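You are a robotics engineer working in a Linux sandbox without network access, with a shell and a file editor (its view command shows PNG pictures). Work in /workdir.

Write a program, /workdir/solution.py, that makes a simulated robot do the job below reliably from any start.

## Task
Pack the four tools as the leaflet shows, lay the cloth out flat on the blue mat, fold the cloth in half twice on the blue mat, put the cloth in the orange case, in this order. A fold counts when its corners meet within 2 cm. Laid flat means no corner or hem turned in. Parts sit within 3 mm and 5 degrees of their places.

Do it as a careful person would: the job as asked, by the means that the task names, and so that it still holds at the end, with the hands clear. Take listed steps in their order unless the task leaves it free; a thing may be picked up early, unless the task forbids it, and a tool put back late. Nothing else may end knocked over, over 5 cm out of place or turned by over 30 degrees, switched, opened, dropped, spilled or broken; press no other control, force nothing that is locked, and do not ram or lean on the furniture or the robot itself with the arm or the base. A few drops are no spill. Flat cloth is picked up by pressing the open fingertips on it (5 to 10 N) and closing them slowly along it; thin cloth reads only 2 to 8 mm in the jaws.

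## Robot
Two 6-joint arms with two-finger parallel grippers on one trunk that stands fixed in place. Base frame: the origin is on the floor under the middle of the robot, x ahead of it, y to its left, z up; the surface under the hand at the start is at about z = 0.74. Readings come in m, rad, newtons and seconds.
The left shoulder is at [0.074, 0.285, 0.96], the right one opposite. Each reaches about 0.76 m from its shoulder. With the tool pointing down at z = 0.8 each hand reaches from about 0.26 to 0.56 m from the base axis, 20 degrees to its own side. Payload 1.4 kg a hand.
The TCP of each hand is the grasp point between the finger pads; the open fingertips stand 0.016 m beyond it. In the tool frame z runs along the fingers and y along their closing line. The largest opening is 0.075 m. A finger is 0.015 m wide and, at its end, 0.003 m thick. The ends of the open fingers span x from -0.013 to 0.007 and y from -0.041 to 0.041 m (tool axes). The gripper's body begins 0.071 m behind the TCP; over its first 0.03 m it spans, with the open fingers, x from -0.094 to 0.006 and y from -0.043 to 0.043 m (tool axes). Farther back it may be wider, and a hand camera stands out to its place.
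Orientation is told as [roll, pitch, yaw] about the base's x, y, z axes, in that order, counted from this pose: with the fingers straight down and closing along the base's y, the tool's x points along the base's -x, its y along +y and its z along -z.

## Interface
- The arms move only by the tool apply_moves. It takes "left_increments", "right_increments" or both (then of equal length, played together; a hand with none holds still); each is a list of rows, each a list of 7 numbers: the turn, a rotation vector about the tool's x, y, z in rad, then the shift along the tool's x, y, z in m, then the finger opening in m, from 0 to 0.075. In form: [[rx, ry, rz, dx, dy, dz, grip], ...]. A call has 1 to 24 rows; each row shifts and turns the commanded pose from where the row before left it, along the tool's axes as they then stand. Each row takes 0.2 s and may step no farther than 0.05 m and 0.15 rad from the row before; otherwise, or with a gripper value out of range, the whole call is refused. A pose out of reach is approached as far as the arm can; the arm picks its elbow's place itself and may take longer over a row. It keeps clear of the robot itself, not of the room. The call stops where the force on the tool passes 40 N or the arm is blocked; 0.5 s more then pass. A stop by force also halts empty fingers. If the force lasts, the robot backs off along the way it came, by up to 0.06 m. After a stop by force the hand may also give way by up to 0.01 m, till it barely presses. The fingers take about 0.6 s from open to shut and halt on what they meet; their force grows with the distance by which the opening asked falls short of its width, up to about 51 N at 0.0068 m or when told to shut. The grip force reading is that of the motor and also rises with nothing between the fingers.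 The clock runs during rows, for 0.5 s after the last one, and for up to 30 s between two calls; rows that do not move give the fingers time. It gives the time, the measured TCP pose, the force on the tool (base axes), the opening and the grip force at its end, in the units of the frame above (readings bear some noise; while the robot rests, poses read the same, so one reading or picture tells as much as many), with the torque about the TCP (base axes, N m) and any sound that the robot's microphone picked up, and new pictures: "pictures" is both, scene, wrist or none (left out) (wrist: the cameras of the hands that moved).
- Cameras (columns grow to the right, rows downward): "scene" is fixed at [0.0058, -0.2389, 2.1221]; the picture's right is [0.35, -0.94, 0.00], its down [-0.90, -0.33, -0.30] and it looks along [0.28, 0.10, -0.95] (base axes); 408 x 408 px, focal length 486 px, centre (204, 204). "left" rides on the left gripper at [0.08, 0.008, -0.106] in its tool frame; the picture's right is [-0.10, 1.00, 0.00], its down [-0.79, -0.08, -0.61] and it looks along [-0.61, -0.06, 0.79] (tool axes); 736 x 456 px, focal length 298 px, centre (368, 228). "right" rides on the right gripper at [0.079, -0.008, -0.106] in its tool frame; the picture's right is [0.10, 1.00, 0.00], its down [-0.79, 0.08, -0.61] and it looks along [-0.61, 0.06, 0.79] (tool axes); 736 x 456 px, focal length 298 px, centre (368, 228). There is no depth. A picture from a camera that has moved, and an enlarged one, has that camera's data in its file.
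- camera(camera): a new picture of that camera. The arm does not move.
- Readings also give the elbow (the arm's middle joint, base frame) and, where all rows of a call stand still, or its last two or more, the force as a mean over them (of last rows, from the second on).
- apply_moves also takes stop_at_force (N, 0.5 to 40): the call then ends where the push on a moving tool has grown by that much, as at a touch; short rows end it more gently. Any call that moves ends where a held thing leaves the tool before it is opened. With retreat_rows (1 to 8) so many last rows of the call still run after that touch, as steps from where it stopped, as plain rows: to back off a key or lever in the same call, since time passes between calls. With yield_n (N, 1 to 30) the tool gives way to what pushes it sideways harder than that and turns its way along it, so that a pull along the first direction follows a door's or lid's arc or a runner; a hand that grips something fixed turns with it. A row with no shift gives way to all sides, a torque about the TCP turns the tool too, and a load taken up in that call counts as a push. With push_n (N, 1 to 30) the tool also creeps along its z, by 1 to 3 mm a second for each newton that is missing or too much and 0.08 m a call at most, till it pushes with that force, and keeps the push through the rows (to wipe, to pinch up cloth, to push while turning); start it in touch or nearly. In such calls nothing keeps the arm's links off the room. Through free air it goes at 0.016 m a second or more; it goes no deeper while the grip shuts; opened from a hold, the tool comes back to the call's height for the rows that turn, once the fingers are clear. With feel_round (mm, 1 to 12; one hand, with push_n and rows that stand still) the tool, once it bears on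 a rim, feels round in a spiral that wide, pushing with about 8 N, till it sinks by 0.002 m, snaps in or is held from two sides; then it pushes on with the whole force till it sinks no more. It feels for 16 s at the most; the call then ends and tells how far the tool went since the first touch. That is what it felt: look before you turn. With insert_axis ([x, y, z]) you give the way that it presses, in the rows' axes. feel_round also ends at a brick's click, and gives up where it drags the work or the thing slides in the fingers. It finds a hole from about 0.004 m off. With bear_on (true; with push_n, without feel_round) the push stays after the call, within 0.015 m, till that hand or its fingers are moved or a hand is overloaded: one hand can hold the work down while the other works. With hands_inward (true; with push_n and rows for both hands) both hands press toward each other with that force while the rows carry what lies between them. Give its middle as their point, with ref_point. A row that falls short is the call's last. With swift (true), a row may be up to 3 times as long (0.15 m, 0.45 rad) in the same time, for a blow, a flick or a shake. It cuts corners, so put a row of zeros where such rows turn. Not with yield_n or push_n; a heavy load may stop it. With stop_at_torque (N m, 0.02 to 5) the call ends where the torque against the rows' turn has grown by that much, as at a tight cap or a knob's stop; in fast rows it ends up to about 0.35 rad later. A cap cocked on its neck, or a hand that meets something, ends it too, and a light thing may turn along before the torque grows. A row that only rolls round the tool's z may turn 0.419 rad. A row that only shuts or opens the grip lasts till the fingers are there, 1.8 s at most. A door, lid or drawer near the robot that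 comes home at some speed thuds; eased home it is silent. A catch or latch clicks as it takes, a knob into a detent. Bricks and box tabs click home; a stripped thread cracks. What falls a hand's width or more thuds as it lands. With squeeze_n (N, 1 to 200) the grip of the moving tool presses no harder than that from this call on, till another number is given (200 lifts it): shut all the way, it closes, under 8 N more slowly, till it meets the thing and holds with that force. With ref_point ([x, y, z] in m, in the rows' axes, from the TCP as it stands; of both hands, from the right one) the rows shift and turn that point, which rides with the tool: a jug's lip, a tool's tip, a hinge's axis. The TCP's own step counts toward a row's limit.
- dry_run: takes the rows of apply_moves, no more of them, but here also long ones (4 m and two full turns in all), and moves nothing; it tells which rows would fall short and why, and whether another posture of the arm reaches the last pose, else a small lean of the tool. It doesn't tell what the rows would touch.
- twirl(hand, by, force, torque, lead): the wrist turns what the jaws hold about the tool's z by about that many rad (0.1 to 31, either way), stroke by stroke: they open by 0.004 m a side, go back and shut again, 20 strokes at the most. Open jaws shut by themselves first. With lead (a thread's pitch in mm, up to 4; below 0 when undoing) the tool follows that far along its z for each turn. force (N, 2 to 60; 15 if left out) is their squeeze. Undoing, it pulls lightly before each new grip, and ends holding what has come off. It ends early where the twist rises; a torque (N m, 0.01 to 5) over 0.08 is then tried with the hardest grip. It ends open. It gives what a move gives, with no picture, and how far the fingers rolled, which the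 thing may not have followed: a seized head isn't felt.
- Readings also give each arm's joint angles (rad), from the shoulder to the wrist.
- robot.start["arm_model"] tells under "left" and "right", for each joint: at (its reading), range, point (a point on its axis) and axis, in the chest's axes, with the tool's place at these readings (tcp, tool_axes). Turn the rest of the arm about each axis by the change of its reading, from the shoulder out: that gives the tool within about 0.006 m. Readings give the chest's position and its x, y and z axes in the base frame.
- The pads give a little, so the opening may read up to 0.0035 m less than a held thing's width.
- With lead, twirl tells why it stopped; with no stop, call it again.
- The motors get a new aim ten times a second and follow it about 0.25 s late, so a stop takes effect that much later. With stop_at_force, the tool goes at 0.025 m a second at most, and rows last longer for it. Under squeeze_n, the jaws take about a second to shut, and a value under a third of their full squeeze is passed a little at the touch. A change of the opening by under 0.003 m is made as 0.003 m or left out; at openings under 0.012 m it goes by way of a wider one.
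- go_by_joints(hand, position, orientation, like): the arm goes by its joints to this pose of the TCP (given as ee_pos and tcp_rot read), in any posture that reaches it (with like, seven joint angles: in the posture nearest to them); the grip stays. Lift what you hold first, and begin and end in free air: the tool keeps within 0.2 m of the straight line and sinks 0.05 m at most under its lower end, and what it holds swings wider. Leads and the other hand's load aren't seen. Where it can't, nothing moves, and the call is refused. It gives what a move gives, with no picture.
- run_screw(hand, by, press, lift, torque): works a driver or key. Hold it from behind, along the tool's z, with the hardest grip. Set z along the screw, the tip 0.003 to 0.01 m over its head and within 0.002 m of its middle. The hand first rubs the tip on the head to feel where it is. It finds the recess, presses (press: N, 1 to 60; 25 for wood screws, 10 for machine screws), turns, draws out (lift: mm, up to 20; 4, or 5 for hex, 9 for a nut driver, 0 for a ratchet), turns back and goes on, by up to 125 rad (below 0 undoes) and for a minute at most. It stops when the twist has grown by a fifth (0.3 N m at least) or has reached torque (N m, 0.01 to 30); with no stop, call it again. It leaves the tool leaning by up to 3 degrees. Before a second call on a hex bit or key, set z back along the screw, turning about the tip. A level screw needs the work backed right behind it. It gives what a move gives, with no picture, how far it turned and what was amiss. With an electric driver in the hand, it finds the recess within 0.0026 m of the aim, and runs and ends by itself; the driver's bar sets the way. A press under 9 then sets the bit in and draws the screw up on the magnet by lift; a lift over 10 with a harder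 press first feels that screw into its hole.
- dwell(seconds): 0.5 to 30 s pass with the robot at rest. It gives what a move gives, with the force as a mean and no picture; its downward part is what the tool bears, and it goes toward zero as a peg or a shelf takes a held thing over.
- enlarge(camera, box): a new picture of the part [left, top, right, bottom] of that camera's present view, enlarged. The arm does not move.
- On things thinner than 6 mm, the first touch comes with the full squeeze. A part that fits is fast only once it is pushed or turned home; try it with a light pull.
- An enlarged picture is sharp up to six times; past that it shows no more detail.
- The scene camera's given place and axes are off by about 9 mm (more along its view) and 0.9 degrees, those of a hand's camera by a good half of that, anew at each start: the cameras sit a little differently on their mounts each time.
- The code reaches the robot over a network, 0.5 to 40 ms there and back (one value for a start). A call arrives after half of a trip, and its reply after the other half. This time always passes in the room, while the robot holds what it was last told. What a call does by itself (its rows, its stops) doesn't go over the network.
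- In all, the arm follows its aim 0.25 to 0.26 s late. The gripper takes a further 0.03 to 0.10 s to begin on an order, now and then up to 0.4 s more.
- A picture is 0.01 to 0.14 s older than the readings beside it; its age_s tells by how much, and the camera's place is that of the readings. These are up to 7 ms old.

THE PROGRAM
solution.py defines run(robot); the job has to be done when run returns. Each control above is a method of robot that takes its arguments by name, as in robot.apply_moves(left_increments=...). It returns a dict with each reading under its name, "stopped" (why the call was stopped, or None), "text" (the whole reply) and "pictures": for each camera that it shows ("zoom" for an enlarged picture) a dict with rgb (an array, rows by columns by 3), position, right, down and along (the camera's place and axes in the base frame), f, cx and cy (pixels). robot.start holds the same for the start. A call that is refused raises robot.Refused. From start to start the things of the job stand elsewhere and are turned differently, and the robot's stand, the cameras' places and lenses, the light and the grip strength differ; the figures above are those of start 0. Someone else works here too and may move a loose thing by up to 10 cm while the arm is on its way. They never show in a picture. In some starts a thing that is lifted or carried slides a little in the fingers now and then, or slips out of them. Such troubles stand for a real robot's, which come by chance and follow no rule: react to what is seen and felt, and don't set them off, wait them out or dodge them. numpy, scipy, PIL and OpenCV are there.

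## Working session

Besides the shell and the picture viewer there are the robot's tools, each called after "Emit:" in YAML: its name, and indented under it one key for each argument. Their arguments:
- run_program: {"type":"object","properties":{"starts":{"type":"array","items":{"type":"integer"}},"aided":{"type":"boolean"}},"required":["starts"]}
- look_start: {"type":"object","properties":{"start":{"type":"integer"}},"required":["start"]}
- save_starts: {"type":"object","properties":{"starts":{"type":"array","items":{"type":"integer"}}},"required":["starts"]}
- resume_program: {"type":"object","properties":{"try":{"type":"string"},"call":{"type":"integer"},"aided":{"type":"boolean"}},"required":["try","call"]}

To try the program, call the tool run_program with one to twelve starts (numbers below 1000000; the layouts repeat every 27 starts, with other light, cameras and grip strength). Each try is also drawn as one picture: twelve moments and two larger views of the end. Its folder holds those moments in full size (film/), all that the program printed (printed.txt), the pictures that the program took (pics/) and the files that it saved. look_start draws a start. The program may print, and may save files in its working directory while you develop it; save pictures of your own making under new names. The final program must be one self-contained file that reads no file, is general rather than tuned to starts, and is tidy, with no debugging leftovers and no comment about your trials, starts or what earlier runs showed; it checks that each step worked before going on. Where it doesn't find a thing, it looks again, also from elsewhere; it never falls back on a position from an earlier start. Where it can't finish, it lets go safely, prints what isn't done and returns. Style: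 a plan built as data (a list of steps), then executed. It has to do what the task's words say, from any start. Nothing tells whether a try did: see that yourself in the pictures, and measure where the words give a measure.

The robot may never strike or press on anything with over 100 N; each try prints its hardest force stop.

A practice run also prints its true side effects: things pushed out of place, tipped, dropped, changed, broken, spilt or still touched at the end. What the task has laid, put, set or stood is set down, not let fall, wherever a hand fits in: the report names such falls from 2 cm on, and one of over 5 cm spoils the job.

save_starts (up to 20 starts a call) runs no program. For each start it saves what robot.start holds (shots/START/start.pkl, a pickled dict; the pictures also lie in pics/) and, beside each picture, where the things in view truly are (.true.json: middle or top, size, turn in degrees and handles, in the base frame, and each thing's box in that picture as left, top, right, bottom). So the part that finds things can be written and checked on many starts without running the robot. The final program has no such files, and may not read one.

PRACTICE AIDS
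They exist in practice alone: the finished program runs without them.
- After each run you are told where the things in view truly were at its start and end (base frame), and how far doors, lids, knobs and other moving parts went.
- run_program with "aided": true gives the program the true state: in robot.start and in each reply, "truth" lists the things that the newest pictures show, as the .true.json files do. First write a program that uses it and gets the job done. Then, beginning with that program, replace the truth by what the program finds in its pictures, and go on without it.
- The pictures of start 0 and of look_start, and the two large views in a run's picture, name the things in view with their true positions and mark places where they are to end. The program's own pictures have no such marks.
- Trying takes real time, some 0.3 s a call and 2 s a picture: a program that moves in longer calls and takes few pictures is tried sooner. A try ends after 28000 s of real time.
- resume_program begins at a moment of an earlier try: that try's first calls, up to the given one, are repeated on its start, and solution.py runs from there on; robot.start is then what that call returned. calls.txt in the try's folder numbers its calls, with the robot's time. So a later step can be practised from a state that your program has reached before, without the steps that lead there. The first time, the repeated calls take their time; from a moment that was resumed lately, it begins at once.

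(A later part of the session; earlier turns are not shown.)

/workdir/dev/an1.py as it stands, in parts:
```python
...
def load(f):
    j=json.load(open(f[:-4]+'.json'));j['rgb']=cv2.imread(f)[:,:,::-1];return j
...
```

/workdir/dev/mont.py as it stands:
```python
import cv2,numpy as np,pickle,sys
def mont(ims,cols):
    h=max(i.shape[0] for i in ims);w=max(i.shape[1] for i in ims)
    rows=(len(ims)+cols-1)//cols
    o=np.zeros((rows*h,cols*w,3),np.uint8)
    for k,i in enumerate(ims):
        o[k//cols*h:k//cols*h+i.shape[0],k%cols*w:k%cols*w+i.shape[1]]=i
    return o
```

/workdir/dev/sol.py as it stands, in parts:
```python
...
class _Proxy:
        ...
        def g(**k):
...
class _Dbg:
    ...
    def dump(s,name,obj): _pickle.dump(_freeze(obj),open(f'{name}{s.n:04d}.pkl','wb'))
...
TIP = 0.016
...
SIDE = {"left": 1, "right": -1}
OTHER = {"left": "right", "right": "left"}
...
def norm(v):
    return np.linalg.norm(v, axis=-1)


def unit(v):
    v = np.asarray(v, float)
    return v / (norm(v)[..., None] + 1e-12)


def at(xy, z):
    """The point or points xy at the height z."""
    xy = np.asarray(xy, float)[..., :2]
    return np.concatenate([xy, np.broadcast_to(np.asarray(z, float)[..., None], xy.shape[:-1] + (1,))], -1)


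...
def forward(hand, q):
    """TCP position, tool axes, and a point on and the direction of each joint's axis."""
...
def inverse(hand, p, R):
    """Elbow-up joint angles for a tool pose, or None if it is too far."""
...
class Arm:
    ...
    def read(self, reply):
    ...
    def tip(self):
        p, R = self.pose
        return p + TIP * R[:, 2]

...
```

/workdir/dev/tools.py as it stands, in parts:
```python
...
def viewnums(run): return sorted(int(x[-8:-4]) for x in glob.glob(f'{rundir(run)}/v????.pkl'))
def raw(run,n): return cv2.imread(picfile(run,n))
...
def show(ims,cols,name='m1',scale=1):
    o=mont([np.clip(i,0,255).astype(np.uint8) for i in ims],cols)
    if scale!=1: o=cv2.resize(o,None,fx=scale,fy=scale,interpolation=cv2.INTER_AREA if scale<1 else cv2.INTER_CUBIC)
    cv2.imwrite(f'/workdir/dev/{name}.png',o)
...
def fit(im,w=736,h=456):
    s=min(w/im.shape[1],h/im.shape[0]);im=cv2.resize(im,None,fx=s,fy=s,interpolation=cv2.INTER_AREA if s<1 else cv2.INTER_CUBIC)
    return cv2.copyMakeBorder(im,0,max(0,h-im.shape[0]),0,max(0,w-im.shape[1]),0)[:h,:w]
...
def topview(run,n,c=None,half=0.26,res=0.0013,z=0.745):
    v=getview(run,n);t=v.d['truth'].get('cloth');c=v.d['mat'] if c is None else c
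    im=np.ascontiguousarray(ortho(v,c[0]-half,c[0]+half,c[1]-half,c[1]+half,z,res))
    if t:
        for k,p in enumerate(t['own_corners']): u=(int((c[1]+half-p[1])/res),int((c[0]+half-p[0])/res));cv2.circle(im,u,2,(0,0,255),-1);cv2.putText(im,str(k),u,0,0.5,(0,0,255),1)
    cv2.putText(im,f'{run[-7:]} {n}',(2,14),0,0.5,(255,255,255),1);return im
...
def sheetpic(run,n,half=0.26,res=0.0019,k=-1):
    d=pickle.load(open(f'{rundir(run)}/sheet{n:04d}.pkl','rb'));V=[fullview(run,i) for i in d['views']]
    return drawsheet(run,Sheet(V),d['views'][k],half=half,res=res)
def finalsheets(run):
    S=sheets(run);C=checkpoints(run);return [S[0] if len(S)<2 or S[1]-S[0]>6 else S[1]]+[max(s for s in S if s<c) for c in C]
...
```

Emit:
run_program:
  starts: [21]
  aided: true

```text
start 21: the program ran to its end; ended at 251 s after 797 calls; force stops 0; side effects: none; picture: runs/022_start21/film.png
truly, at the start (base frame, m): screen spray middle [0.677, -0.191, 0.793], turned -82.0 degrees; module puller middle [0.771, -0.362, 0.772], turned -9.0 degrees; dusting brush middle [0.511, -0.464, 0.785], turned 25.0 degrees; pocket torch middle [0.724, -0.267, 0.782], turned -36.0 degrees; cloth middle [0.405, 0.409, 0.759], its own corners [[0.278, 0.442, 0.745], [0.349, 0.39, 0.741], [0.469, 0.353, 0.741], [0.425, 0.484, 0.752]], 26% lying open; blue mat top [0.46, 0.06, 0.742], turned -90.0 degrees; orange case top [0.388, -0.275, 0.744], turned -90.0 degrees; service case middle [0.425, -0.275, 0.758], turned -90.0 degrees; brush holder middle [0.62, -0.245, 0.749], turned -90.0 degrees
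truly, at the end (base frame, m): screen spray middle [0.677, -0.191, 0.793], turned -82.0 degrees; module puller middle [0.771, -0.362, 0.772], turned -9.0 degrees; dusting brush middle [0.511, -0.464, 0.785], turned 25.0 degrees; pocket torch middle [0.724, -0.267, 0.782], turned -36.0 degrees; cloth middle [0.405, 0.409, 0.759], its own corners [[0.278, 0.442, 0.745], [0.349, 0.39, 0.741], [0.469, 0.353, 0.741], [0.425, 0.484, 0.752]], 26% lying open; blue mat top [0.46, 0.06, 0.742], turned -90.0 degrees; orange case top [0.388, -0.275, 0.744], turned -90.0 degrees; service case middle [0.425, -0.275, 0.758], turned -90.0 degrees; scrap tray middle [0.48, 0.645, 0.755], turned -90.0 degrees; brush holder middle [0.62, -0.245, 0.749], turned -90.0 degrees
```

Emit:
resume_program:
  try: "021_start18"
  call: 214
  aided: true

```text
start 18: the program ran to its end; ended at 494 s after 82 calls; force stops 0; side effects: none; picture: runs/023_start18/film.png
truly, at the start (base frame, m): screen spray middle [0.688, -0.243, 0.793], turned 141.0 degrees; module puller middle [0.719, -0.446, 0.772], turned 101.0 degrees; dusting brush middle [0.484, -0.441, 0.785], turned -129.0 degrees; pocket torch middle [0.754, -0.255, 0.782], turned 16.0 degrees; cloth middle [0.519, 0.438, 0.756], its own corners [[0.39, 0.469, 0.741], [0.453, 0.433, 0.741], [0.59, 0.386, 0.741], [0.639, 0.541, 0.741]], 34% lying open; blue mat top [0.46, 0.06, 0.742], turned -90.0 degrees; orange case top [0.388, -0.275, 0.744], turned -90.0 degrees; service case middle [0.425, -0.275, 0.758], turned -90.0 degrees; brush holder middle [0.62, -0.245, 0.749], turned -90.0 degrees
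truly, at the end (base frame, m): screen spray middle [0.688, -0.243, 0.793], turned 141.0 degrees; module puller middle [0.719, -0.446, 0.772], turned 101.0 degrees; dusting brush middle [0.484, -0.441, 0.785], turned -129.0 degrees; pocket torch middle [0.754, -0.255, 0.782], turned 16.0 degrees; cloth middle [0.407, 0.057, 0.746], its own corners [[0.336, -0.084, 0.749], [0.363, 0.195, 0.744], [0.338, 0.206, 0.743], [0.343, -0.097, 0.753]], 46% lying open; blue mat top [0.46, 0.06, 0.742], turned -90.0 degrees; orange case top [0.388, -0.275, 0.744], turned -90.0 degrees; service case middle [0.425, -0.275, 0.758], turned -90.0 degrees; brush holder middle [0.62, -0.245, 0.749], turned -90.0 degrees
r/runs/021_start18/state0214.pkl
```

```bash
cd /workdir/dev; grep -E 'PROBE|cloth|!!' ../runs/023_start18/dbg.txt | cut -c1-220; python - <<'E'
import pickle,collections,re
D=pickle.load(open('/workdir/runs/022_start21/dry.pkl','rb'))
print(len(D))
c=collections.Counter(re.sub(r'[\d.]+','#',d[4]) for d in D)
for k,v in c.most_common(12): print(v,k[:400])
print(D[0][4])
E
```

```text
[229 384s 1152r] PROBE bulldoze open 0.002 0.002 [-2. -2.  1.] [19. -2.  1.]
[229 384s 1152r] cloth bulldoze open [[325, -94, 751], [325, 194, 744], [328, 210, 743], [330, -100, 753]] 0.49 0.785
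[241 398s 1214r] PROBE edge straddle 0.0 0.0 [-3. -3.  1.] [-4. -7.  1.]
[241 398s 1214r] cloth edge straddle [[323, -84, 748], [327, 198, 744], [328, 210, 743], [330, -101, 753]] 0.49 0.76
[253 417s 1303r] PROBE crease 0.0088 0.0017 [-4. -2.  1.] [-3. -0.  0.]
[253 417s 1303r] cloth crease [[349, -87, 748], [340, 192, 744], [339, 206, 743], [343, -97, 753]] 0.46 0.795
[266 447s 1436r] PROBE wide 0.002 0.002 [-1.  1.  2.] [-1.  0.  2.]
[266 447s 1436r] cloth wide [[336, -84, 749], [340, 151, 756], [339, 206, 743], [343, -97, 753]] 0.46 0.802
[278 465s 1538r] PROBE hard 0.0065 0.0017 [-3.  3.  1.] [-3.  2.  1.]
[278 465s 1538r] cloth hard [[336, -84, 749], [358, 177, 743], [339, 206, 743], [343, -97, 753]] 0.46 0.786
[290 487s 1642r] PROBE bulldoze end 0.0065 0.0017 [-2.  1.  2.] [ -1. -19.   2.]
[290 487s 1642r] cloth bulldoze end [[336, -84, 749], [364, 191, 788], [338, 206, 743], [343, -97, 753]] 0.46 0.797
689
128 every row is in reach
21 right hand would fall short: row #, # (row #: the arm would meet the other arm; short by # m and # rad; no clear posture reaches the last pose from here; it does with the tool turned by [#, #, #] rad about the base axes)
20 right hand would fall short: row #, #, # (row #: the arm would meet the other arm; short by # m and # rad; no clear posture reaches the last pose from here; it does with the tool turned by [#, #, #] rad about the base axes)
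18 right hand would fall short: row #, #, #, #, #, #, #, #, # (row #: the arm would meet the other arm; short by # m and # rad; no clear posture reaches the last pose from here)
16 right hand would fall short: row #, #, #, #, # (row #: the arm would meet the other arm; short by # m and # rad; no clear posture reaches the last pose from here; it does with the tool turned by [#, #, #] rad about the base axes)
14 left hand would fall short: row #, #, #, #, #, #, #, #, #, #, # (row #: the arm would meet the other arm; short by # m and # rad; no clear posture reaches the last pose from here)
14 left hand would fall short: row #, #, #, #, #, #, #, # (row #: the arm would meet the other arm; short by # m and # rad; no clear posture reaches the last pose from here)
14 left hand would fall short: row #, #, #, #, #, #, #, #, # (row #: the arm would meet the other arm; short by # m and # rad; no clear posture reaches the last pose from here)
14 right hand would fall short: row #, #, #, #, #, # (row #: the arm would meet the other arm; short by # m and # rad; no clear posture reaches the last pose from here; it does with the tool turned by [#, #, #] rad about the base axes)
11 left hand would fall short: row #, #, #, #, #, #, #, #, #, # (row #: the arm would meet the other arm; short by # m and # rad; no clear posture reaches the last pose from here)
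11 right hand would fall short: row #, #, #, # (row #: the arm would meet the other arm; short by # m and # rad; no clear posture reaches the last pose from here; it does with the tool turned by [#, #, #] rad about the base axes)
10 left hand would fall short: row #, #, #, #, #, #, # (row #: the arm would meet the other arm; short by # m and # rad; no clear posture reaches the last pose from here)
every row is in reach
```

```bash
cd /workdir/dev; cat > q1.py <<'E'
from tools import *
r='023_s18';ns=viewnums(r);print(ns)
ims=[cv2.resize(raw(r,n)[::-1,::-1][:340,120:616],None,fx=0.8,fy=0.8,interpolation=cv2.INTER_AREA) for n in ns[2:20]]
for i,n in zip(ims,ns[2:20]): cv2.putText(i,str(n),(4,16),0,0.6,(0,0,255),2)
show([ims[3*i+j] for j in range(3) for i in range(3)]+[ims[9+3*i+j] for j in range(3) for i in range(3)],3)
E
python q1.py; grep -n . ../runs/023_start18/calls.txt | sed -n 240,256p
```

```text
[218, 219, 225, 227, 229, 237, 239, 241, 249, 251, 253, 262, 264, 266, 274, 276, 278, 286, 288, 290, 295, 296]
240:240 398.3 s apply_moves
241:241 398.3 s camera
242:242 399.4 s apply_moves
243:243 401.4 s apply_moves
244:244 402.3 s apply_moves
245:245 404.0 s apply_moves
246:246 404.9 s apply_moves
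247:247 405.6 s apply_moves
248:248 407.4 s apply_moves
249:249 407.4 s camera
250:250 415.3 s apply_moves
251:251 415.3 s camera
252:252 416.9 s apply_moves
253:253 416.9 s camera
254:254 418.2 s apply_moves
255:255 431.3 s apply_moves
256:256 432.2 s apply_moves
```

View /workdir/dev/m1.png

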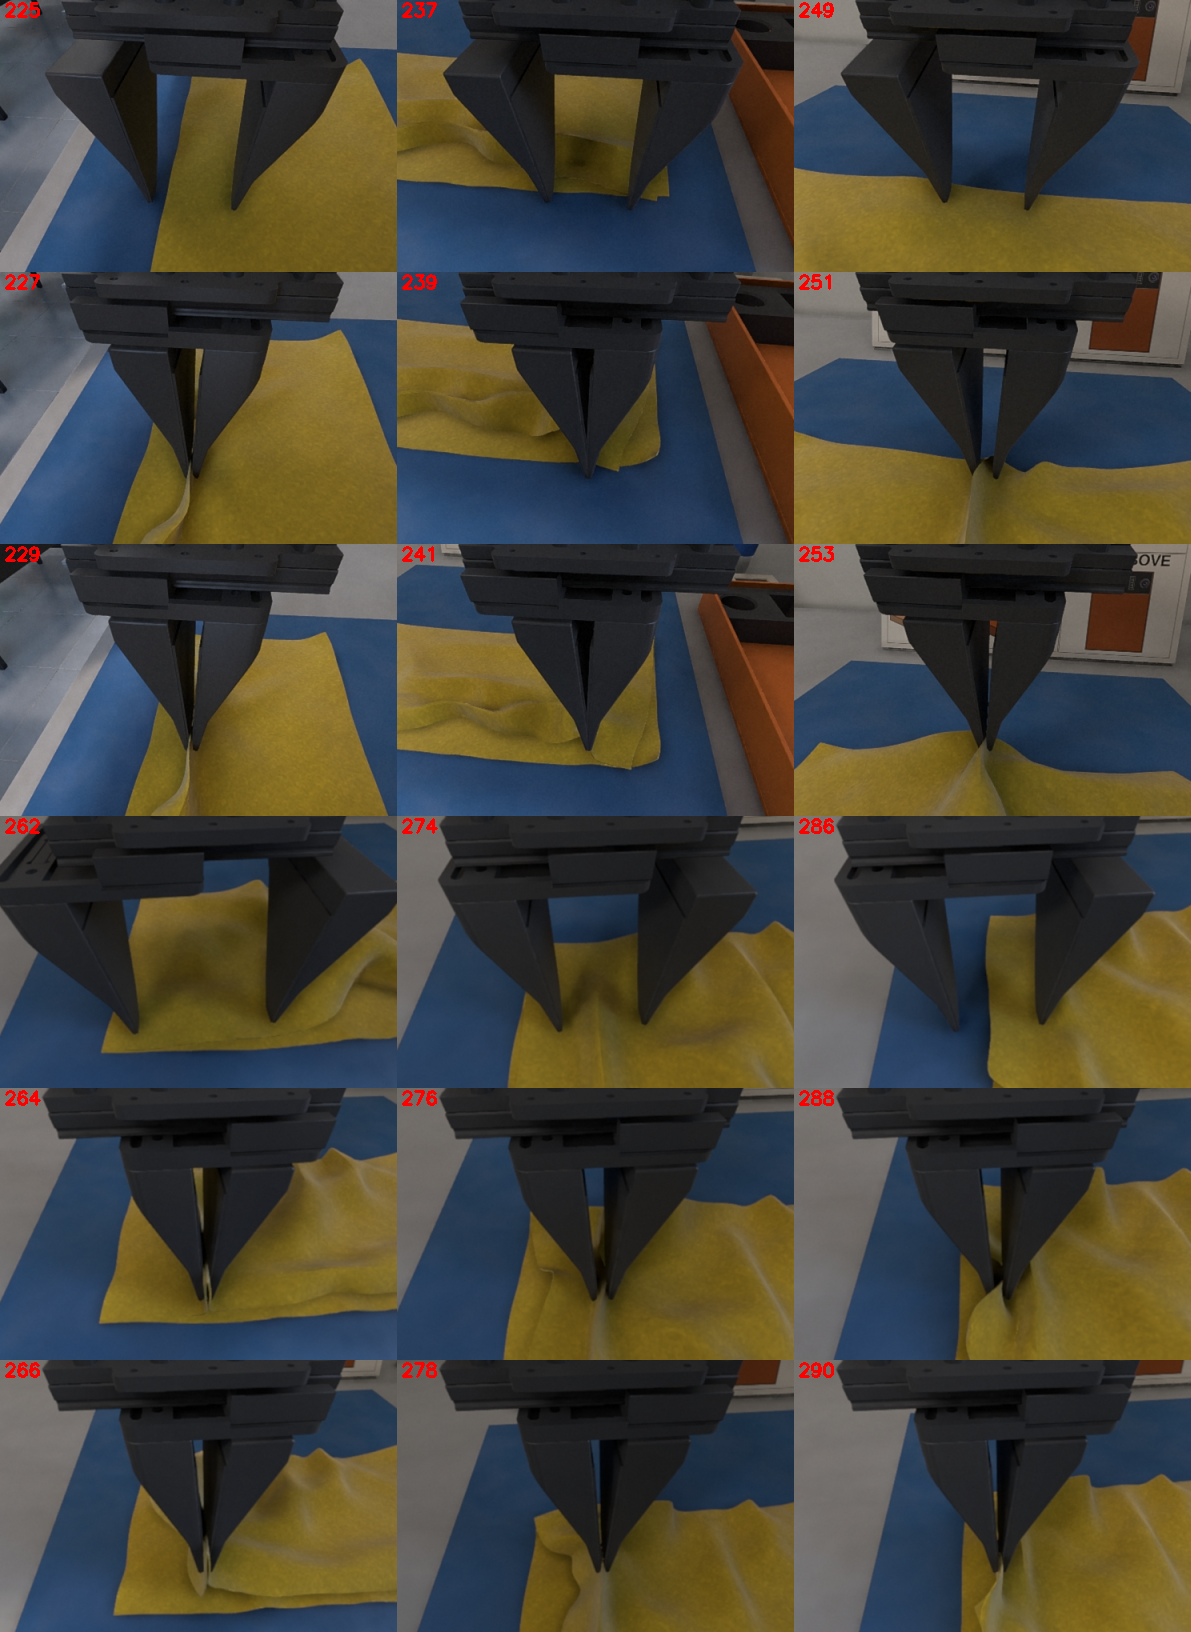

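```bash
cd /workdir/dev; cat > q2.py <<'E'
from tools import *
D=pickle.load(open('/workdir/runs/022_start21/dry.pkl','rb'))
import collections
C=collections.Counter();out=[]
for s,q,P,R,t in D:
    m=OTHER[s]
    if t.startswith('every'): k=24;why='ok';sh=0
    else:
        k=int(re.search(r'row (\d+)',t)[1])-1;why=re.search(r'\(row \d+: ([^;]*);',t)[1];sh=float(re.search(r'short by ([\d.]+) m',t)[1])
    C[why]+=1;out.append((s,q,P,R,k,why,sh,t))
print(C);print(collections.Counter(o[4] for o in out))
for o in out[:60:6]: print(o[4],o[7][:200])
pickle.dump(out,open('/tmp/dry2.pkl','wb'))
def segd(A,B): return norm(A[:,None]-B).min()
def parts(h,q):
    p,R,J,_=forward(h,q)
    L=lambda a,b:np.linspace(a,b,16)
    return dict(upper=L(J[1],J[2]),fore=L(J[2],J[3]),wr=L(J[3],J[4]),body=L(J[4],p+R@[-0.044,0,-0.07]),fing=L(p+R@[-0.02,0,-0.05],p),cam=(p+R@[0.087,0,-0.12])[None])
rows=[]
for s,q,P,R,k,why,sh,t in out:
    if 'other arm' not in why or k==0: continue
    m=OTHER[s];a=parts(s,q);b=parts(m,inverse(m,(P[k]+P[k-1])/2,R))
    rows.append({(i,j):segd(a[i],b[j]) for i in a for j in b})
ok=[]
for s,q,P,R,k,why,sh,t in out:
    if k==0: continue
    m=OTHER[s];a=parts(s,q);b=parts(m,inverse(m,P[k-1],R));ok.append({(i,j):segd(a[i],b[j]) for i in a for j in b})
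N=list(a)
print('min distance among allowed poses (static rows, moving cols)',N)
for i in N: print(i.ljust(6),np.array([np.sort([r[i,j] for r in ok])[1] for j in N]))
E
python q2.py
```

```text
Counter({'the arm would meet the other arm': 557, 'ok': 128, "the arm would meet the robot's body": 4})
Counter({24: 128, 19: 57, 16: 49, 17: 45, 21: 44, 15: 43, 22: 43, 20: 43, 18: 41, 14: 38, 13: 35, 23: 33, 11: 20, 12: 19, 9: 15, 10: 14, 8: 7, 7: 6, 0: 3, 6: 3, 5: 1, 4: 1, 1: 1})
24 every row is in reach
24 every row is in reach
24 every row is in reach
24 every row is in reach
12 left hand would fall short: row 13, 14, 15, 16, 17, 18, 19, 20, 21, 22, 23, 24 (row 13: the arm would meet the other arm; short by 0.011 m and 0.0 rad; no clear posture reaches the last pose from here
12 left hand would fall short: row 13, 14, 15, 16, 17, 18, 19, 20, 21, 22, 23, 24 (row 13: the arm would meet the other arm; short by 0.014 m and 0.0 rad; no clear posture reaches the last pose from here
15 left hand would fall short: row 16, 17, 18, 19, 20, 21, 22, 23, 24 (row 16: the arm would meet the other arm; short by 0.015 m and 0.0 rad; no clear posture reaches the last pose from here)
24 every row is in reach
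24 every row is in reach
24 every row is in reach
min distance among allowed poses (static rows, moving cols) ['upper', 'fore', 'wr', 'body', 'fing', 'cam']
upper  [0.348 0.173 0.173 0.187 0.246 0.171]
fore   [0.219 0.084 0.093 0.117 0.175 0.103]
wr     [0.218 0.093 0.097 0.094 0.124 0.05 ]
body   [0.224 0.126 0.099 0.044 0.049 0.023]
fing   [0.294 0.187 0.126 0.046 0.029 0.062]
cam    [0.239 0.102 0.044 0.012 0.053 0.019]
```

```bash
cd /workdir/dev; cat > q3.py <<'E'
from tools import *
out=pickle.load(open('/tmp/dry2.pkl','rb'))
def frames(h,q):
    p,R,J,A=forward(h,q);s=SIDE[h];y=A[1]
    def fr(o,d): x=unit(d);return o,np.c_[x,y,np.cross(x,y)]*[1,s,1]
    return [fr(J[2],J[3]-J[2]),fr(J[3],J[4]-J[3]),(p,R*[1,s,1])]
S=[]
for s,q,P,R,k,why,sh,t in out:
    if k==0 or 'body' in why: continue
    m=OTHER[s];a=frames(s,q)
    S.append((a,frames(m,inverse(m,P[k-1],R)),1))
    if k<24: S.append((a,frames(m,inverse(m,P[k],R)),-1))
O=[np.array([[f[0] for f in x[i]] for x in S]) for i in (0,1)];M=[np.array([[f[1] for f in x[i]] for x in S]) for i in (0,1)];Y=np.array([x[2] for x in S])
pickle.dump((O,M,Y),open('/tmp/dry3.pkl','wb'))
def seg(a0,a1,b0,b1):
    u=a1-a0;v=b1-b0;w=a0-b0;a=(u*u).sum(-1)+1e-9;b=(u*v).sum(-1);c=(v*v).sum(-1)+1e-9;d=(u*w).sum(-1);e=(v*w).sum(-1)
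    s=np.clip((b*e-c*d)/(a*c-b*b+1e-12),0,1);t=np.clip((b*s+e)/c,0,1);s=np.clip((b*t-d)/a,0,1)
    return norm(w+s[...,None]*u-t[...,None]*v)
def clear(caps,link,full=False):
    E=[[O[i][:,link]+np.einsum('nkij,kj->nki',M[i][:,link],caps[:,3*j:3*j+3]) for j in (0,1)] for i in (0,1)]
    d=seg(E[0][0][:,:,None],E[0][1][:,:,None],E[1][0][:,None],E[1][1][:,None])-caps[:,6,None]-caps[:,6]
    return d if full else d.min((1,2))
def fitit(c0,link):
    f=lambda x:np.r_[np.minimum(clear(x.reshape(-1,7),link)*Y-0.001,0),0.01*(x-c0.ravel())]
    r=optimize.least_squares(f,c0.ravel(),loss='soft_l1',f_scale=0.004,max_nfev=80);c=r.x.reshape(-1,7);d=clear(c,link)*Y
    print(c,'\nwrong',(d<0).sum(),'>3mm',(d<-0.003).sum(),'>8mm',(d<-0.008).sum(),np.sort(d)[:5],(Y[d<-0.003]>0).sum());return c
if __name__=='__main__':
    c=fitit(np.array([[0,0,0,.25,0,0,.045],[0,0,0,.074,0,0,.048],[-.044,0,-.166,-.044,0,-.08,.04],[-.02,0,-.06,0,0,0,.02]]),[0,1,2,2])
    c=fitit(np.array([[0,0,0,.25,0,0,.045],[0,0,0,.074,0,0,.048],[-.044,0,-.166,-.044,0,-.1,.04],[-.08,0,-.075,-.01,0,-.075,.03],[-.044,-.03,-.08,-.044,0.03,-.08,.03],[-.02,0,-.06,0,0,0,.02]]),[0,1,2,2,2,2])
E
python q3.py
```

```text
[[ 0.07  -0.05   0.061  0.227  0.039 -0.046  0.036]
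 [ 0.02  -0.017 -0.017  0.072 -0.006  0.057  0.035]
 [ 0.072  0.018 -0.139 -0.08  -0.026 -0.132  0.008]
 [-0.018 -0.029 -0.086 -0.002  0.003 -0.001  0.014]] 
wrong 227 >3mm 98 >8mm 18 [-0.034 -0.025 -0.025 -0.022 -0.012] 44
[[ 0.009 -0.008  0.033  0.243  0.013 -0.025  0.034]
 [ 0.012 -0.018 -0.019  0.075 -0.005  0.063  0.032]
 [-0.045  0.003 -0.166 -0.04   0.01  -0.157  0.041]
 [-0.096 -0.01  -0.13   0.092 -0.002 -0.122  0.001]
 [-0.086 -0.054 -0.092 -0.044  0.059 -0.149  0.002]
 [-0.008 -0.016 -0.059 -0.003 -0.003  0.004  0.01 ]] 
wrong 205 >3mm 72 >8mm 11 [-0.014 -0.012 -0.012 -0.012 -0.012] 31
```

```bash
cd /workdir/dev; cat > q4.py <<'E'
from tools import *
O,M,Y=pickle.load(open('/tmp/dry3.pkl','rb'))
def run(c0,link,iters=1500,reg=2e-2,tr=None,sym=False):
    link=np.array(link);c=c0.copy();m=0*c;v=0*c;n=len(c);Mi=[M[i][:,link] for i in (0,1)];Oi=[O[i][:,link] for i in (0,1)];N=np.arange(len(Y));tr=np.ones(len(Y),bool) if tr is None else tr
    for it in range(iters):
        X=[Oi[i]+np.einsum('nkij,kj->nki',Mi[i],c[:,:3]) for i in (0,1)]
        d=np.sqrt(np.maximum((X[0]**2).sum(-1)[:,:,None]+(X[1]**2).sum(-1)[:,None]-2*X[0]@X[1].transpose(0,2,1),1e-9))-c[:,3,None]-c[:,3]
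        k=d.reshape(len(Y),-1).argmin(1);a,b=k//n,k%n;g=d[N,a,b];u=unit(X[0][N,a]-X[1][N,b])
        w=-Y*np.clip((0.001-g*Y)/0.004,0,1)*tr;G=np.zeros_like(c)
        np.add.at(G,a,np.c_[np.einsum('nji,nj->ni',Mi[0][N,a],u),-np.ones(len(Y))]*w[:,None]);np.add.at(G,b,np.c_[-np.einsum('nji,nj->ni',Mi[1][N,b],u),-np.ones(len(Y))]*w[:,None])
        G+=reg*(c-c0)/0.004;m=.9*m+.1*G;v=.99*v+.01*G*G;c-=0.0008*(1-it/iters)*m/(np.sqrt(v)+0.3)
    e=g*Y;print('wrong',(e<0).sum(),'>3mm',(e<-0.003).sum(),'>8',(e<-0.008).sum(),np.sort(e)[:5],'held out',(~tr).sum(),(e[~tr]<-0.003).sum(),(e[~tr]<-0.008).sum())
    use=np.bincount(np.r_[a,b],minlength=n)
    return c,use
F=[[x,0,z,0.04] for x,z in((0,0),(0.05,0.03),(0.1,0.03),(0.15,0.02),(0.2,0.01),(0.252,0))]
W=[[0.035,0,0,0.04],[0.074,0,0,0.04],[0.074,0,0.04,0.035],[0.074,0,-0.04,0.035]]
H=[[0,0,0.002,0.012],[-0.01,0.015,-0.02,0.012],[-0.01,-0.015,-0.02,0.012],[-0.02,0.02,-0.045,0.015],[-0.02,-0.02,-0.045,0.015],[-.044,0,-.125,.035],[-.044,0,-.166,.035],[0.03,0,-0.122,0.015],[0.087,0,-0.12,0.02]]+[[x,y,-0.08,0.02] for x in(-.075,-.045,-.012) for y in(-.025,.025)]
c0=np.array(F+W+H);link=[0]*len(F)+[1]*len(W)+[2]*len(H)
tr=(np.arange(len(Y))//70)%5>0
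run(c0,link,600,tr=tr)
c,use=run(c0,link,900)
print(np.c_[link,c,use])
E
time python q4.py
```

```text
wrong 170 >3mm 54 >8 13 [-0.023 -0.02  -0.02  -0.019 -0.018] held out 280 21 5
wrong 159 >3mm 37 >8 4 [-0.016 -0.013 -0.01  -0.008 -0.007] held out 0 0 0
[[   0.       0.       0.       0.       0.04     0.   ]
 [   0.       0.05     0.       0.03     0.04     0.   ]
 [   0.       0.1      0.       0.03     0.04     0.   ]
 [   0.       0.176    0.015   -0.005    0.045   34.   ]
 [   0.       0.2      0.       0.01     0.04     3.   ]
 [   0.       0.247   -0.008   -0.009    0.047  103.   ]
 [   1.       0.024   -0.005   -0.001    0.046  261.   ]
 [   1.       0.058   -0.      -0.004    0.041   96.   ]
 [   1.       0.076   -0.007    0.061    0.032 1464.   ]
 [   1.       0.082    0.016   -0.044    0.023    3.   ]
 [   2.      -0.004   -0.004    0.003    0.01   158.   ]
 [   2.      -0.008    0.015   -0.02     0.01     4.   ]
 [   2.      -0.005   -0.013   -0.02     0.007   26.   ]
 [   2.      -0.02     0.02    -0.045    0.014    4.   ]
 [   2.      -0.034   -0.018   -0.063    0.018   14.   ]
 [   2.      -0.042   -0.      -0.135    0.018    6.   ]
 [   2.      -0.045   -0.002   -0.16     0.037   94.   ]
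 [   2.       0.028    0.004   -0.132    0.004   29.   ]
 [   2.       0.085    0.011   -0.126    0.011   97.   ]
 [   2.      -0.095   -0.026   -0.103    0.003   47.   ]
 [   2.      -0.072    0.022   -0.09     0.005    7.   ]
 [   2.      -0.056   -0.042   -0.088    0.004   26.   ]
 [   2.      -0.037    0.024   -0.083    0.014    5.   ]
 [   2.      -0.017   -0.018   -0.081    0.01     1.   ]
 [   2.      -0.012    0.025   -0.079    0.019    2.   ]]
real	0m9.569s
user	0m9.091s
sys	0m0.680s
```

```bash
cd /workdir/dev; cat > q5.py <<'E'
from tools import *
O,M,Y=pickle.load(open('/tmp/dry3.pkl','rb'))
def ev(F,W,H):
    c=np.array(F+W+H,float);link=np.array([0]*len(F)+[1]*len(W)+[2]*len(H));n=len(c)
    X=[O[i][:,link]+np.einsum('nkij,kj->nki',M[i][:,link],c[:,:3]) for i in (0,1)]
    d=norm(X[0][:,:,None]-X[1][:,None])-c[:,3,None]-c[:,3];k=d.reshape(len(Y),-1).argmin(1);g=d.min((1,2))
    print('refused',np.percentile(g[Y<0],[5,25,50,75,95,99,100]));print('lastok',np.percentile(g[Y>0],[1,5,25,50]))
    for i in np.argsort(-g*(Y<0))[:8]: print(round(g[i],3),c[k[i]//n],c[k[i]%n],link[k[i]//n],link[k[i]%n])
F=[[x,0,0,0.047] for x in np.linspace(0,0.252,8)]
W=[[0.035,0,0,0.046],[0.074,0,0,0.04],[0.074,0,0.035,0.035],[0.074,0,0.062,0.035]]
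H=[[0,0,0.004,0.013],[-0.008,0,-0.018,0.018],[-0.02,0,-0.042,0.026],[-.044,0,-.125,.034],[-.044,0,-.16,.038],[0.0,0,-0.122,0.014],[0.028,0,-0.122,0.014],[0.056,0,-0.122,0.014],[0.087,0,-0.12,0.024]]+[[x,y,-0.078,0.024] for x in(-.076,-.045,-.012) for y in(-.024,.024)]
ev(F,W,H)
E
python q5.py
```

```text
refused [-0.034 -0.021 -0.013 -0.006  0.003  0.009  0.013]
lastok [-0.039 -0.031 -0.017 -0.006]
0.013 [0.074 0.    0.062 0.035] [0.074 0.    0.062 0.035] 1 1
0.012 [0.074 0.    0.062 0.035] [0.074 0.    0.062 0.035] 1 1
0.012 [0.074 0.    0.062 0.035] [0.074 0.    0.062 0.035] 1 1
0.011 [0.074 0.    0.062 0.035] [0.074 0.    0.062 0.035] 1 1
0.009 [0.074 0.    0.062 0.035] [0.074 0.    0.062 0.035] 1 1
0.009 [0.074 0.    0.062 0.035] [0.074 0.    0.062 0.035] 1 1
0.008 [0.074 0.    0.062 0.035] [0.074 0.    0.062 0.035] 1 1
0.008 [0.074 0.    0.062 0.035] [0.074 0.    0.062 0.035] 1 1
```

```bash
cd /workdir/dev; cat >> q5.py <<'E'
print()
for zz,rr,e in((0.07,0.024,0.016),(0.075,0.02,0.019),(0.068,0.028,0.012)):
    W=[[0.035,0,0,0.046],[0.074,0,0,0.038],[0.074,0,0.04,0.035]]+[[0.074+a,b,zz,rr] for a,b in((e,0),(-e,0),(0,e),(0,-e))]
    ev(F,W,H)
E
python q5.py | tail -31
```

```text
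refused [-0.034 -0.021 -0.015 -0.01  -0.002  0.001  0.006]
lastok [-0.039 -0.031 -0.018 -0.006]
0.006 [ 0.074 -0.016  0.07   0.024] [ 0.074 -0.016  0.07   0.024] 1 1
0.005 [0.252 0.    0.    0.047] [ 0.074 -0.016  0.07   0.024] 0 1
0.004 [ 0.074 -0.016  0.07   0.024] [0.09  0.    0.07  0.024] 1 1
0.003 [0.058 0.    0.07  0.024] [ 0.074 -0.016  0.07   0.024] 1 1
0.001 [0.09  0.    0.07  0.024] [0.035 0.    0.    0.046] 1 1
0.001 [ 0.074 -0.016  0.07   0.024] [-0.076 -0.024 -0.078  0.024] 1 2
0.001 [0.035 0.    0.    0.046] [0.09  0.    0.07  0.024] 1 1
0.001 [0.035 0.    0.    0.046] [ 0.074 -0.016  0.07   0.024] 1 1
refused [-0.034 -0.022 -0.015 -0.01  -0.003  0.     0.007]
lastok [-0.039 -0.031 -0.018 -0.006]
0.007 [ 0.074 -0.019  0.075  0.02 ] [ 0.074 -0.019  0.075  0.02 ] 1 1
0.005 [ 0.074 -0.019  0.075  0.02 ] [0.093 0.    0.075 0.02 ] 1 1
0.004 [0.055 0.    0.075 0.02 ] [ 0.074 -0.019  0.075  0.02 ] 1 1
0.003 [0.252 0.    0.    0.047] [ 0.074 -0.019  0.075  0.02 ] 0 1
0.0 [0.093 0.    0.075 0.02 ] [-0.076 -0.024 -0.078  0.024] 1 2
0.0 [ 0.074 -0.019  0.075  0.02 ] [-0.076 -0.024 -0.078  0.024] 1 2
0.0 [0.074 0.    0.04  0.035] [0.093 0.    0.075 0.02 ] 1 1
0.0 [0.093 0.    0.075 0.02 ] [-0.076 -0.024 -0.078  0.024] 1 2
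refused [-0.034 -0.022 -0.015 -0.01  -0.002 -0.     0.005]
lastok [-0.039 -0.031 -0.018 -0.007]
0.005 [ 0.074 -0.012  0.068  0.028] [ 0.074 -0.012  0.068  0.028] 1 1
0.004 [0.252 0.    0.    0.047] [ 0.074 -0.012  0.068  0.028] 0 1
0.002 [ 0.074 -0.012  0.068  0.028] [0.086 0.    0.068 0.028] 1 1
0.001 [0.062 0.    0.068 0.028] [ 0.074 -0.012  0.068  0.028] 1 1
0.0 [ 0.074 -0.012  0.068  0.028] [-0.076 -0.024 -0.078  0.024] 1 2
0.008 [ 0.074 -0.012  0.068  0.028] [-0.076 -0.024 -0.078  0.024] 1 2
-0.006 [-0.012 -0.024 -0.078  0.024] [-0.02   0.    -0.042  0.026] 2 2
-0.027 [-0.012 -0.024 -0.078  0.024] [-0.045 -0.024 -0.078  0.024] 2 2
```

```bash
cd /workdir/runs; stat -c '%w | %y %n' 022_start21 022_start21/dbg.txt 022_start21/dry.pkl 022_start21/film.png 023_start18 023_start18/dbg.txt 023_start18/film.png; tail -2 022_start21/dbg.txt; head -2 023_start18/dbg.txt; for d in 021_*; do grep '^\[' $d/dbg.txt | tail -1 | cut -c1-30; done; for d in 007* 008* 009* 010*; do echo $d $(grep '^\[' $d/dbg.txt 2>/dev/null| tail -1 | cut -c1-30); done | head -20; df -h /workdir | tail -1
```

```text
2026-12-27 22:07:57.126767302 +0000 | 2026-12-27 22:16:22.398785770 +0000 022_start21
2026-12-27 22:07:58.158767340 +0000 | 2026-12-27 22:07:58.158767340 +0000 022_start21/dbg.txt
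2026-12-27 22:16:07.537860505 +0000 | 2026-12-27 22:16:07.602785229 +0000 022_start21/dry.pkl
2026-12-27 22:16:22.314785766 +0000 | 1970-01-01 00:00:00.000000000 +0000 022_start21/film.png
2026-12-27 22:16:56.270787008 +0000 | 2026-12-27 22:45:12.234848994 +0000 023_start18
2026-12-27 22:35:21.214827392 +0000 | 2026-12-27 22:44:46.370848048 +0000 023_start18/dbg.txt
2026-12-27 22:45:12.222848993 +0000 | 1970-01-01 00:00:00.000000000 +0000 023_start18/film.png
[218 373s 1108r] register left True [-0.1  0.   0.2] [-0.01  0.05  0.01]
[219 373s 1110r] register right True [-0.1 -0.1  0.1] [-0.01  0.01  0.05]
[159 272s 806r] checkpoint 159
[201 344s 937r] checkpoint 201
[192 330s 892r] checkpoint 192
[124 252s 831r] Traceback (mos
[197 368s 1204r] checkpoint 19
[232 394s 1125r] checkpoint 23
[228 410s 1232r] checkpoint 22
[208 367s 1224r] checkpoint 20
[192 372s 1101r] checkpoint 19
[208 350s 1023r] Traceback (mo
[153 266s 729r] Traceback (mos
[217 407s 1252r] checkpoint 21
007_start23 [101 100s 144r] register left
008_start16 [28 39s 57r] left [0.1, 0.1, -
008_start2 [28 38s 57r] left [0.1, -0.0,
008_start9 [28 37s 57r] left [0.1, 0.3, -
009_start16 [46 71s 166r] laid cloth [[0.4
009_start9 [45 72s 197r] laid cloth [[0.4
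010_start16
010_start2
010_start21
010_start23
010_start3
010_start9
/dev/vda        252G  2.4G   79G   3% /
```

```bash
cd /workdir/dev; cat > q1.py <<'E'
from tools import *
import ast
st=pickle.load(open('/workdir/runs/021_start18/state0214.pkl','rb'));print(np.array(st['truth']['cloth']['own_corners']))
for d in sorted(glob.glob('/workdir/runs/021_*')):
    L=open(d+'/dbg.txt').read().splitlines();k=0;print(d[-7:],end=' ')
    for l in L:
        if 'PINCH' in l and k==0: pin=re.findall(r"\[([\d.-]+), ([\d.-]+)\]",l)[-1]
        if 'cloth drawn' in l and k==0:
            C=np.array(ast.literal_eval(l[l.index('[['):l.index(']]')+2]));k=1
            v=[n for n in viewnums(d) if n>int(l[1:].split()[0])][0];D=pickle.load(open(f'{d}/v{v:04d}.pkl','rb'));p,R=D['poses']['left'][0];tip=(p+TIP*R[:,2])*1000
            print('tip',tip.round(),'corners rel',(C-tip).round().astype(int).tolist(),'dist',norm(C-tip).round())
        if '] span' in l and k==1: print('    span',l.split()[-1][:5],end=' ');k=2
        if 'cloth hung' in l and k==2: print(l[l.index('[['):]);k=3
    print()
E
python q1.py | grep -v '^$'
```

```text
[[ 0.327 -0.106  0.756]
 [ 0.325  0.205  0.743]
 [ 0.328  0.21   0.743]
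 [ 0.331 -0.101  0.752]]
_start0 tip [372. 358. 775.] corners rel [[-1, 28, 20], [-21, -156, -7], [50, -320, -32], [-4, -249, -25]] dist [ 35. 157. 325. 250.]
    span 0.235 [[614, 199, 1051], [584, 51, 930], [621, -140, 954], [621, -41, 884]] 0.13 1.055
_start1 tip [370. 370. 769.] corners rel [[-11, -228, -19], [-50, -311, -20], [-76, -170, -26], [12, 30, 17]] dist [230. 316. 189.  36.]
    span 0.281 [[631, 27, 895], [633, -81, 1030], [612, 130, 808], [611, 277, 1046]] 0.18 1.047
start11 tip [372. 416. 770.] corners rel [[0, 36, 6], [13, -170, 4], [-79, -280, -24], [6, -175, -16]] dist [ 37. 170. 292. 176.]
    span 0.260 [[609, 8, 1008], [642, 52, 860], [555, 308, 945], [611, 246, 908]] 0.14 1.06
start12 tip [363. 369. 770.] corners rel [[-45, -329, -25], [-79, -174, -26], [-3, -49, -26], [32, -112, -27]] dist [333. 193.  55. 120.]
    span 0.246 [[580, -94, 1029], [553, 37, 870], [595, 219, 971], [598, 112, 878]] 0.18 1.062
start14 tip [362. 359. 770.] corners rel [[-6, -318, -23], [-9, -281, -10], [-23, -57, -29], [-66, -127, -20]] dist [319. 281.  67. 144.]
    span 0.262 [[583, -134, 1026], [518, 29, 898], [591, 201, 981], [565, 83, 870]] 0.17 1.06
start18 tip [423. 369. 776.] corners rel [[-30, -232, -33], [-17, -272, -33], [-19, -212, -32], [20, -17, -35]] dist [236. 274. 215.  44.]
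    span 0.195 [[596, -29, 988], [595, 2, 807], [583, 88, 830], [663, 184, 1028]] 0.14 1.058
start19 tip [360. 358. 772.] corners rel [[23, -302, -29], [31, -144, -31], [15, -22, -32], [-39, -216, -26]] dist [304. 150.  42. 221.]
    span 0.220 [[584, -232, 1065], [604, 4, 880], [587, 86, 965], [551, -73, 839]] 0.19 1.069
start25 tip [360. 357. 772.] corners rel [[46, -178, -13], [-44, -290, -29], [-13, -193, -18], [5, 36, 8]] dist [184. 295. 194.  37.]
    span 0.227 [[591, -43, 824], [567, -153, 966], [586, -86, 867], [564, 157, 1028]] 0.18 1.061
_start4 tip [371. 361. 774.] corners rel [[-26, -101, -33], [-93, -236, -31], [-5, -166, -33], [33, 24, -33]] dist [109. 255. 169.  52.]
    span 0.215 [[659, -124, 991], [656, -117, 866], [638, -105, 1028], [633, 118, 1051]] 0.15 1.062
_start5 tip [361. 418. 774.] corners rel [[-25, -305, -20], [11, -268, -26], [-31, 28, -33], [-79, -173, -30]] dist [307. 270.  53. 193.]
    span 0.277 [[566, 3, 1045], [572, 50, 955], [580, 334, 1001], [591, 98, 967]] 0.21 1.059
_start7 tip [359. 370. 768.] corners rel [[35, -194, -26], [1, -282, -25], [-92, -243, -24], [-16, 26, -9]] dist [199. 283. 261.  32.]
    span 0.249 [[564, 133, 867], [557, 276, 944], [580, 21, 821], [581, -94, 999]] 0.19 1.053
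_start8 tip [361. 357. 772.] corners rel [[-19, -265, -29], [-95, -155, -26], [15, 9, -18], [-38, -167, -10]] dist [268. 184.  25. 172.]
    span 0.184 [[595, -71, 785], [547, -24, 866], [592, 103, 1025], [547, -93, 1064]] 0.14 1.079
```

```bash
cd /workdir/dev; cat > q2.py <<'E'
from tools import *
ims=[];im2=[]
for d in sorted(glob.glob('/workdir/runs/021_*')):
    S=finalsheets(d);ims.append(sheetpic(d,S[0],0.19,0.0015))
    L=open(d+'/dbg.txt').read().splitlines();n=[int(l[1:].split()[0]) for l in L if 'cloth drawn' in l]
    if n:
        v=[k for k in viewnums(d) if k>n[0]][0];D=pickle.load(open(f'{d}/v{v:04d}.pkl','rb'));p=D['poses']['left'][0][0];im2.append(topview(d,v,p[:2]-[0,0.17],0.228,0.0018))
    else: im2.append(ims[-1]*0)
f=lambda i:fit(i,253,253)
show([f(i) for i in ims[:6]+im2[:6]+ims[6:]+im2[6:]],6)
E
python q2.py
```

```text
(no output)
```

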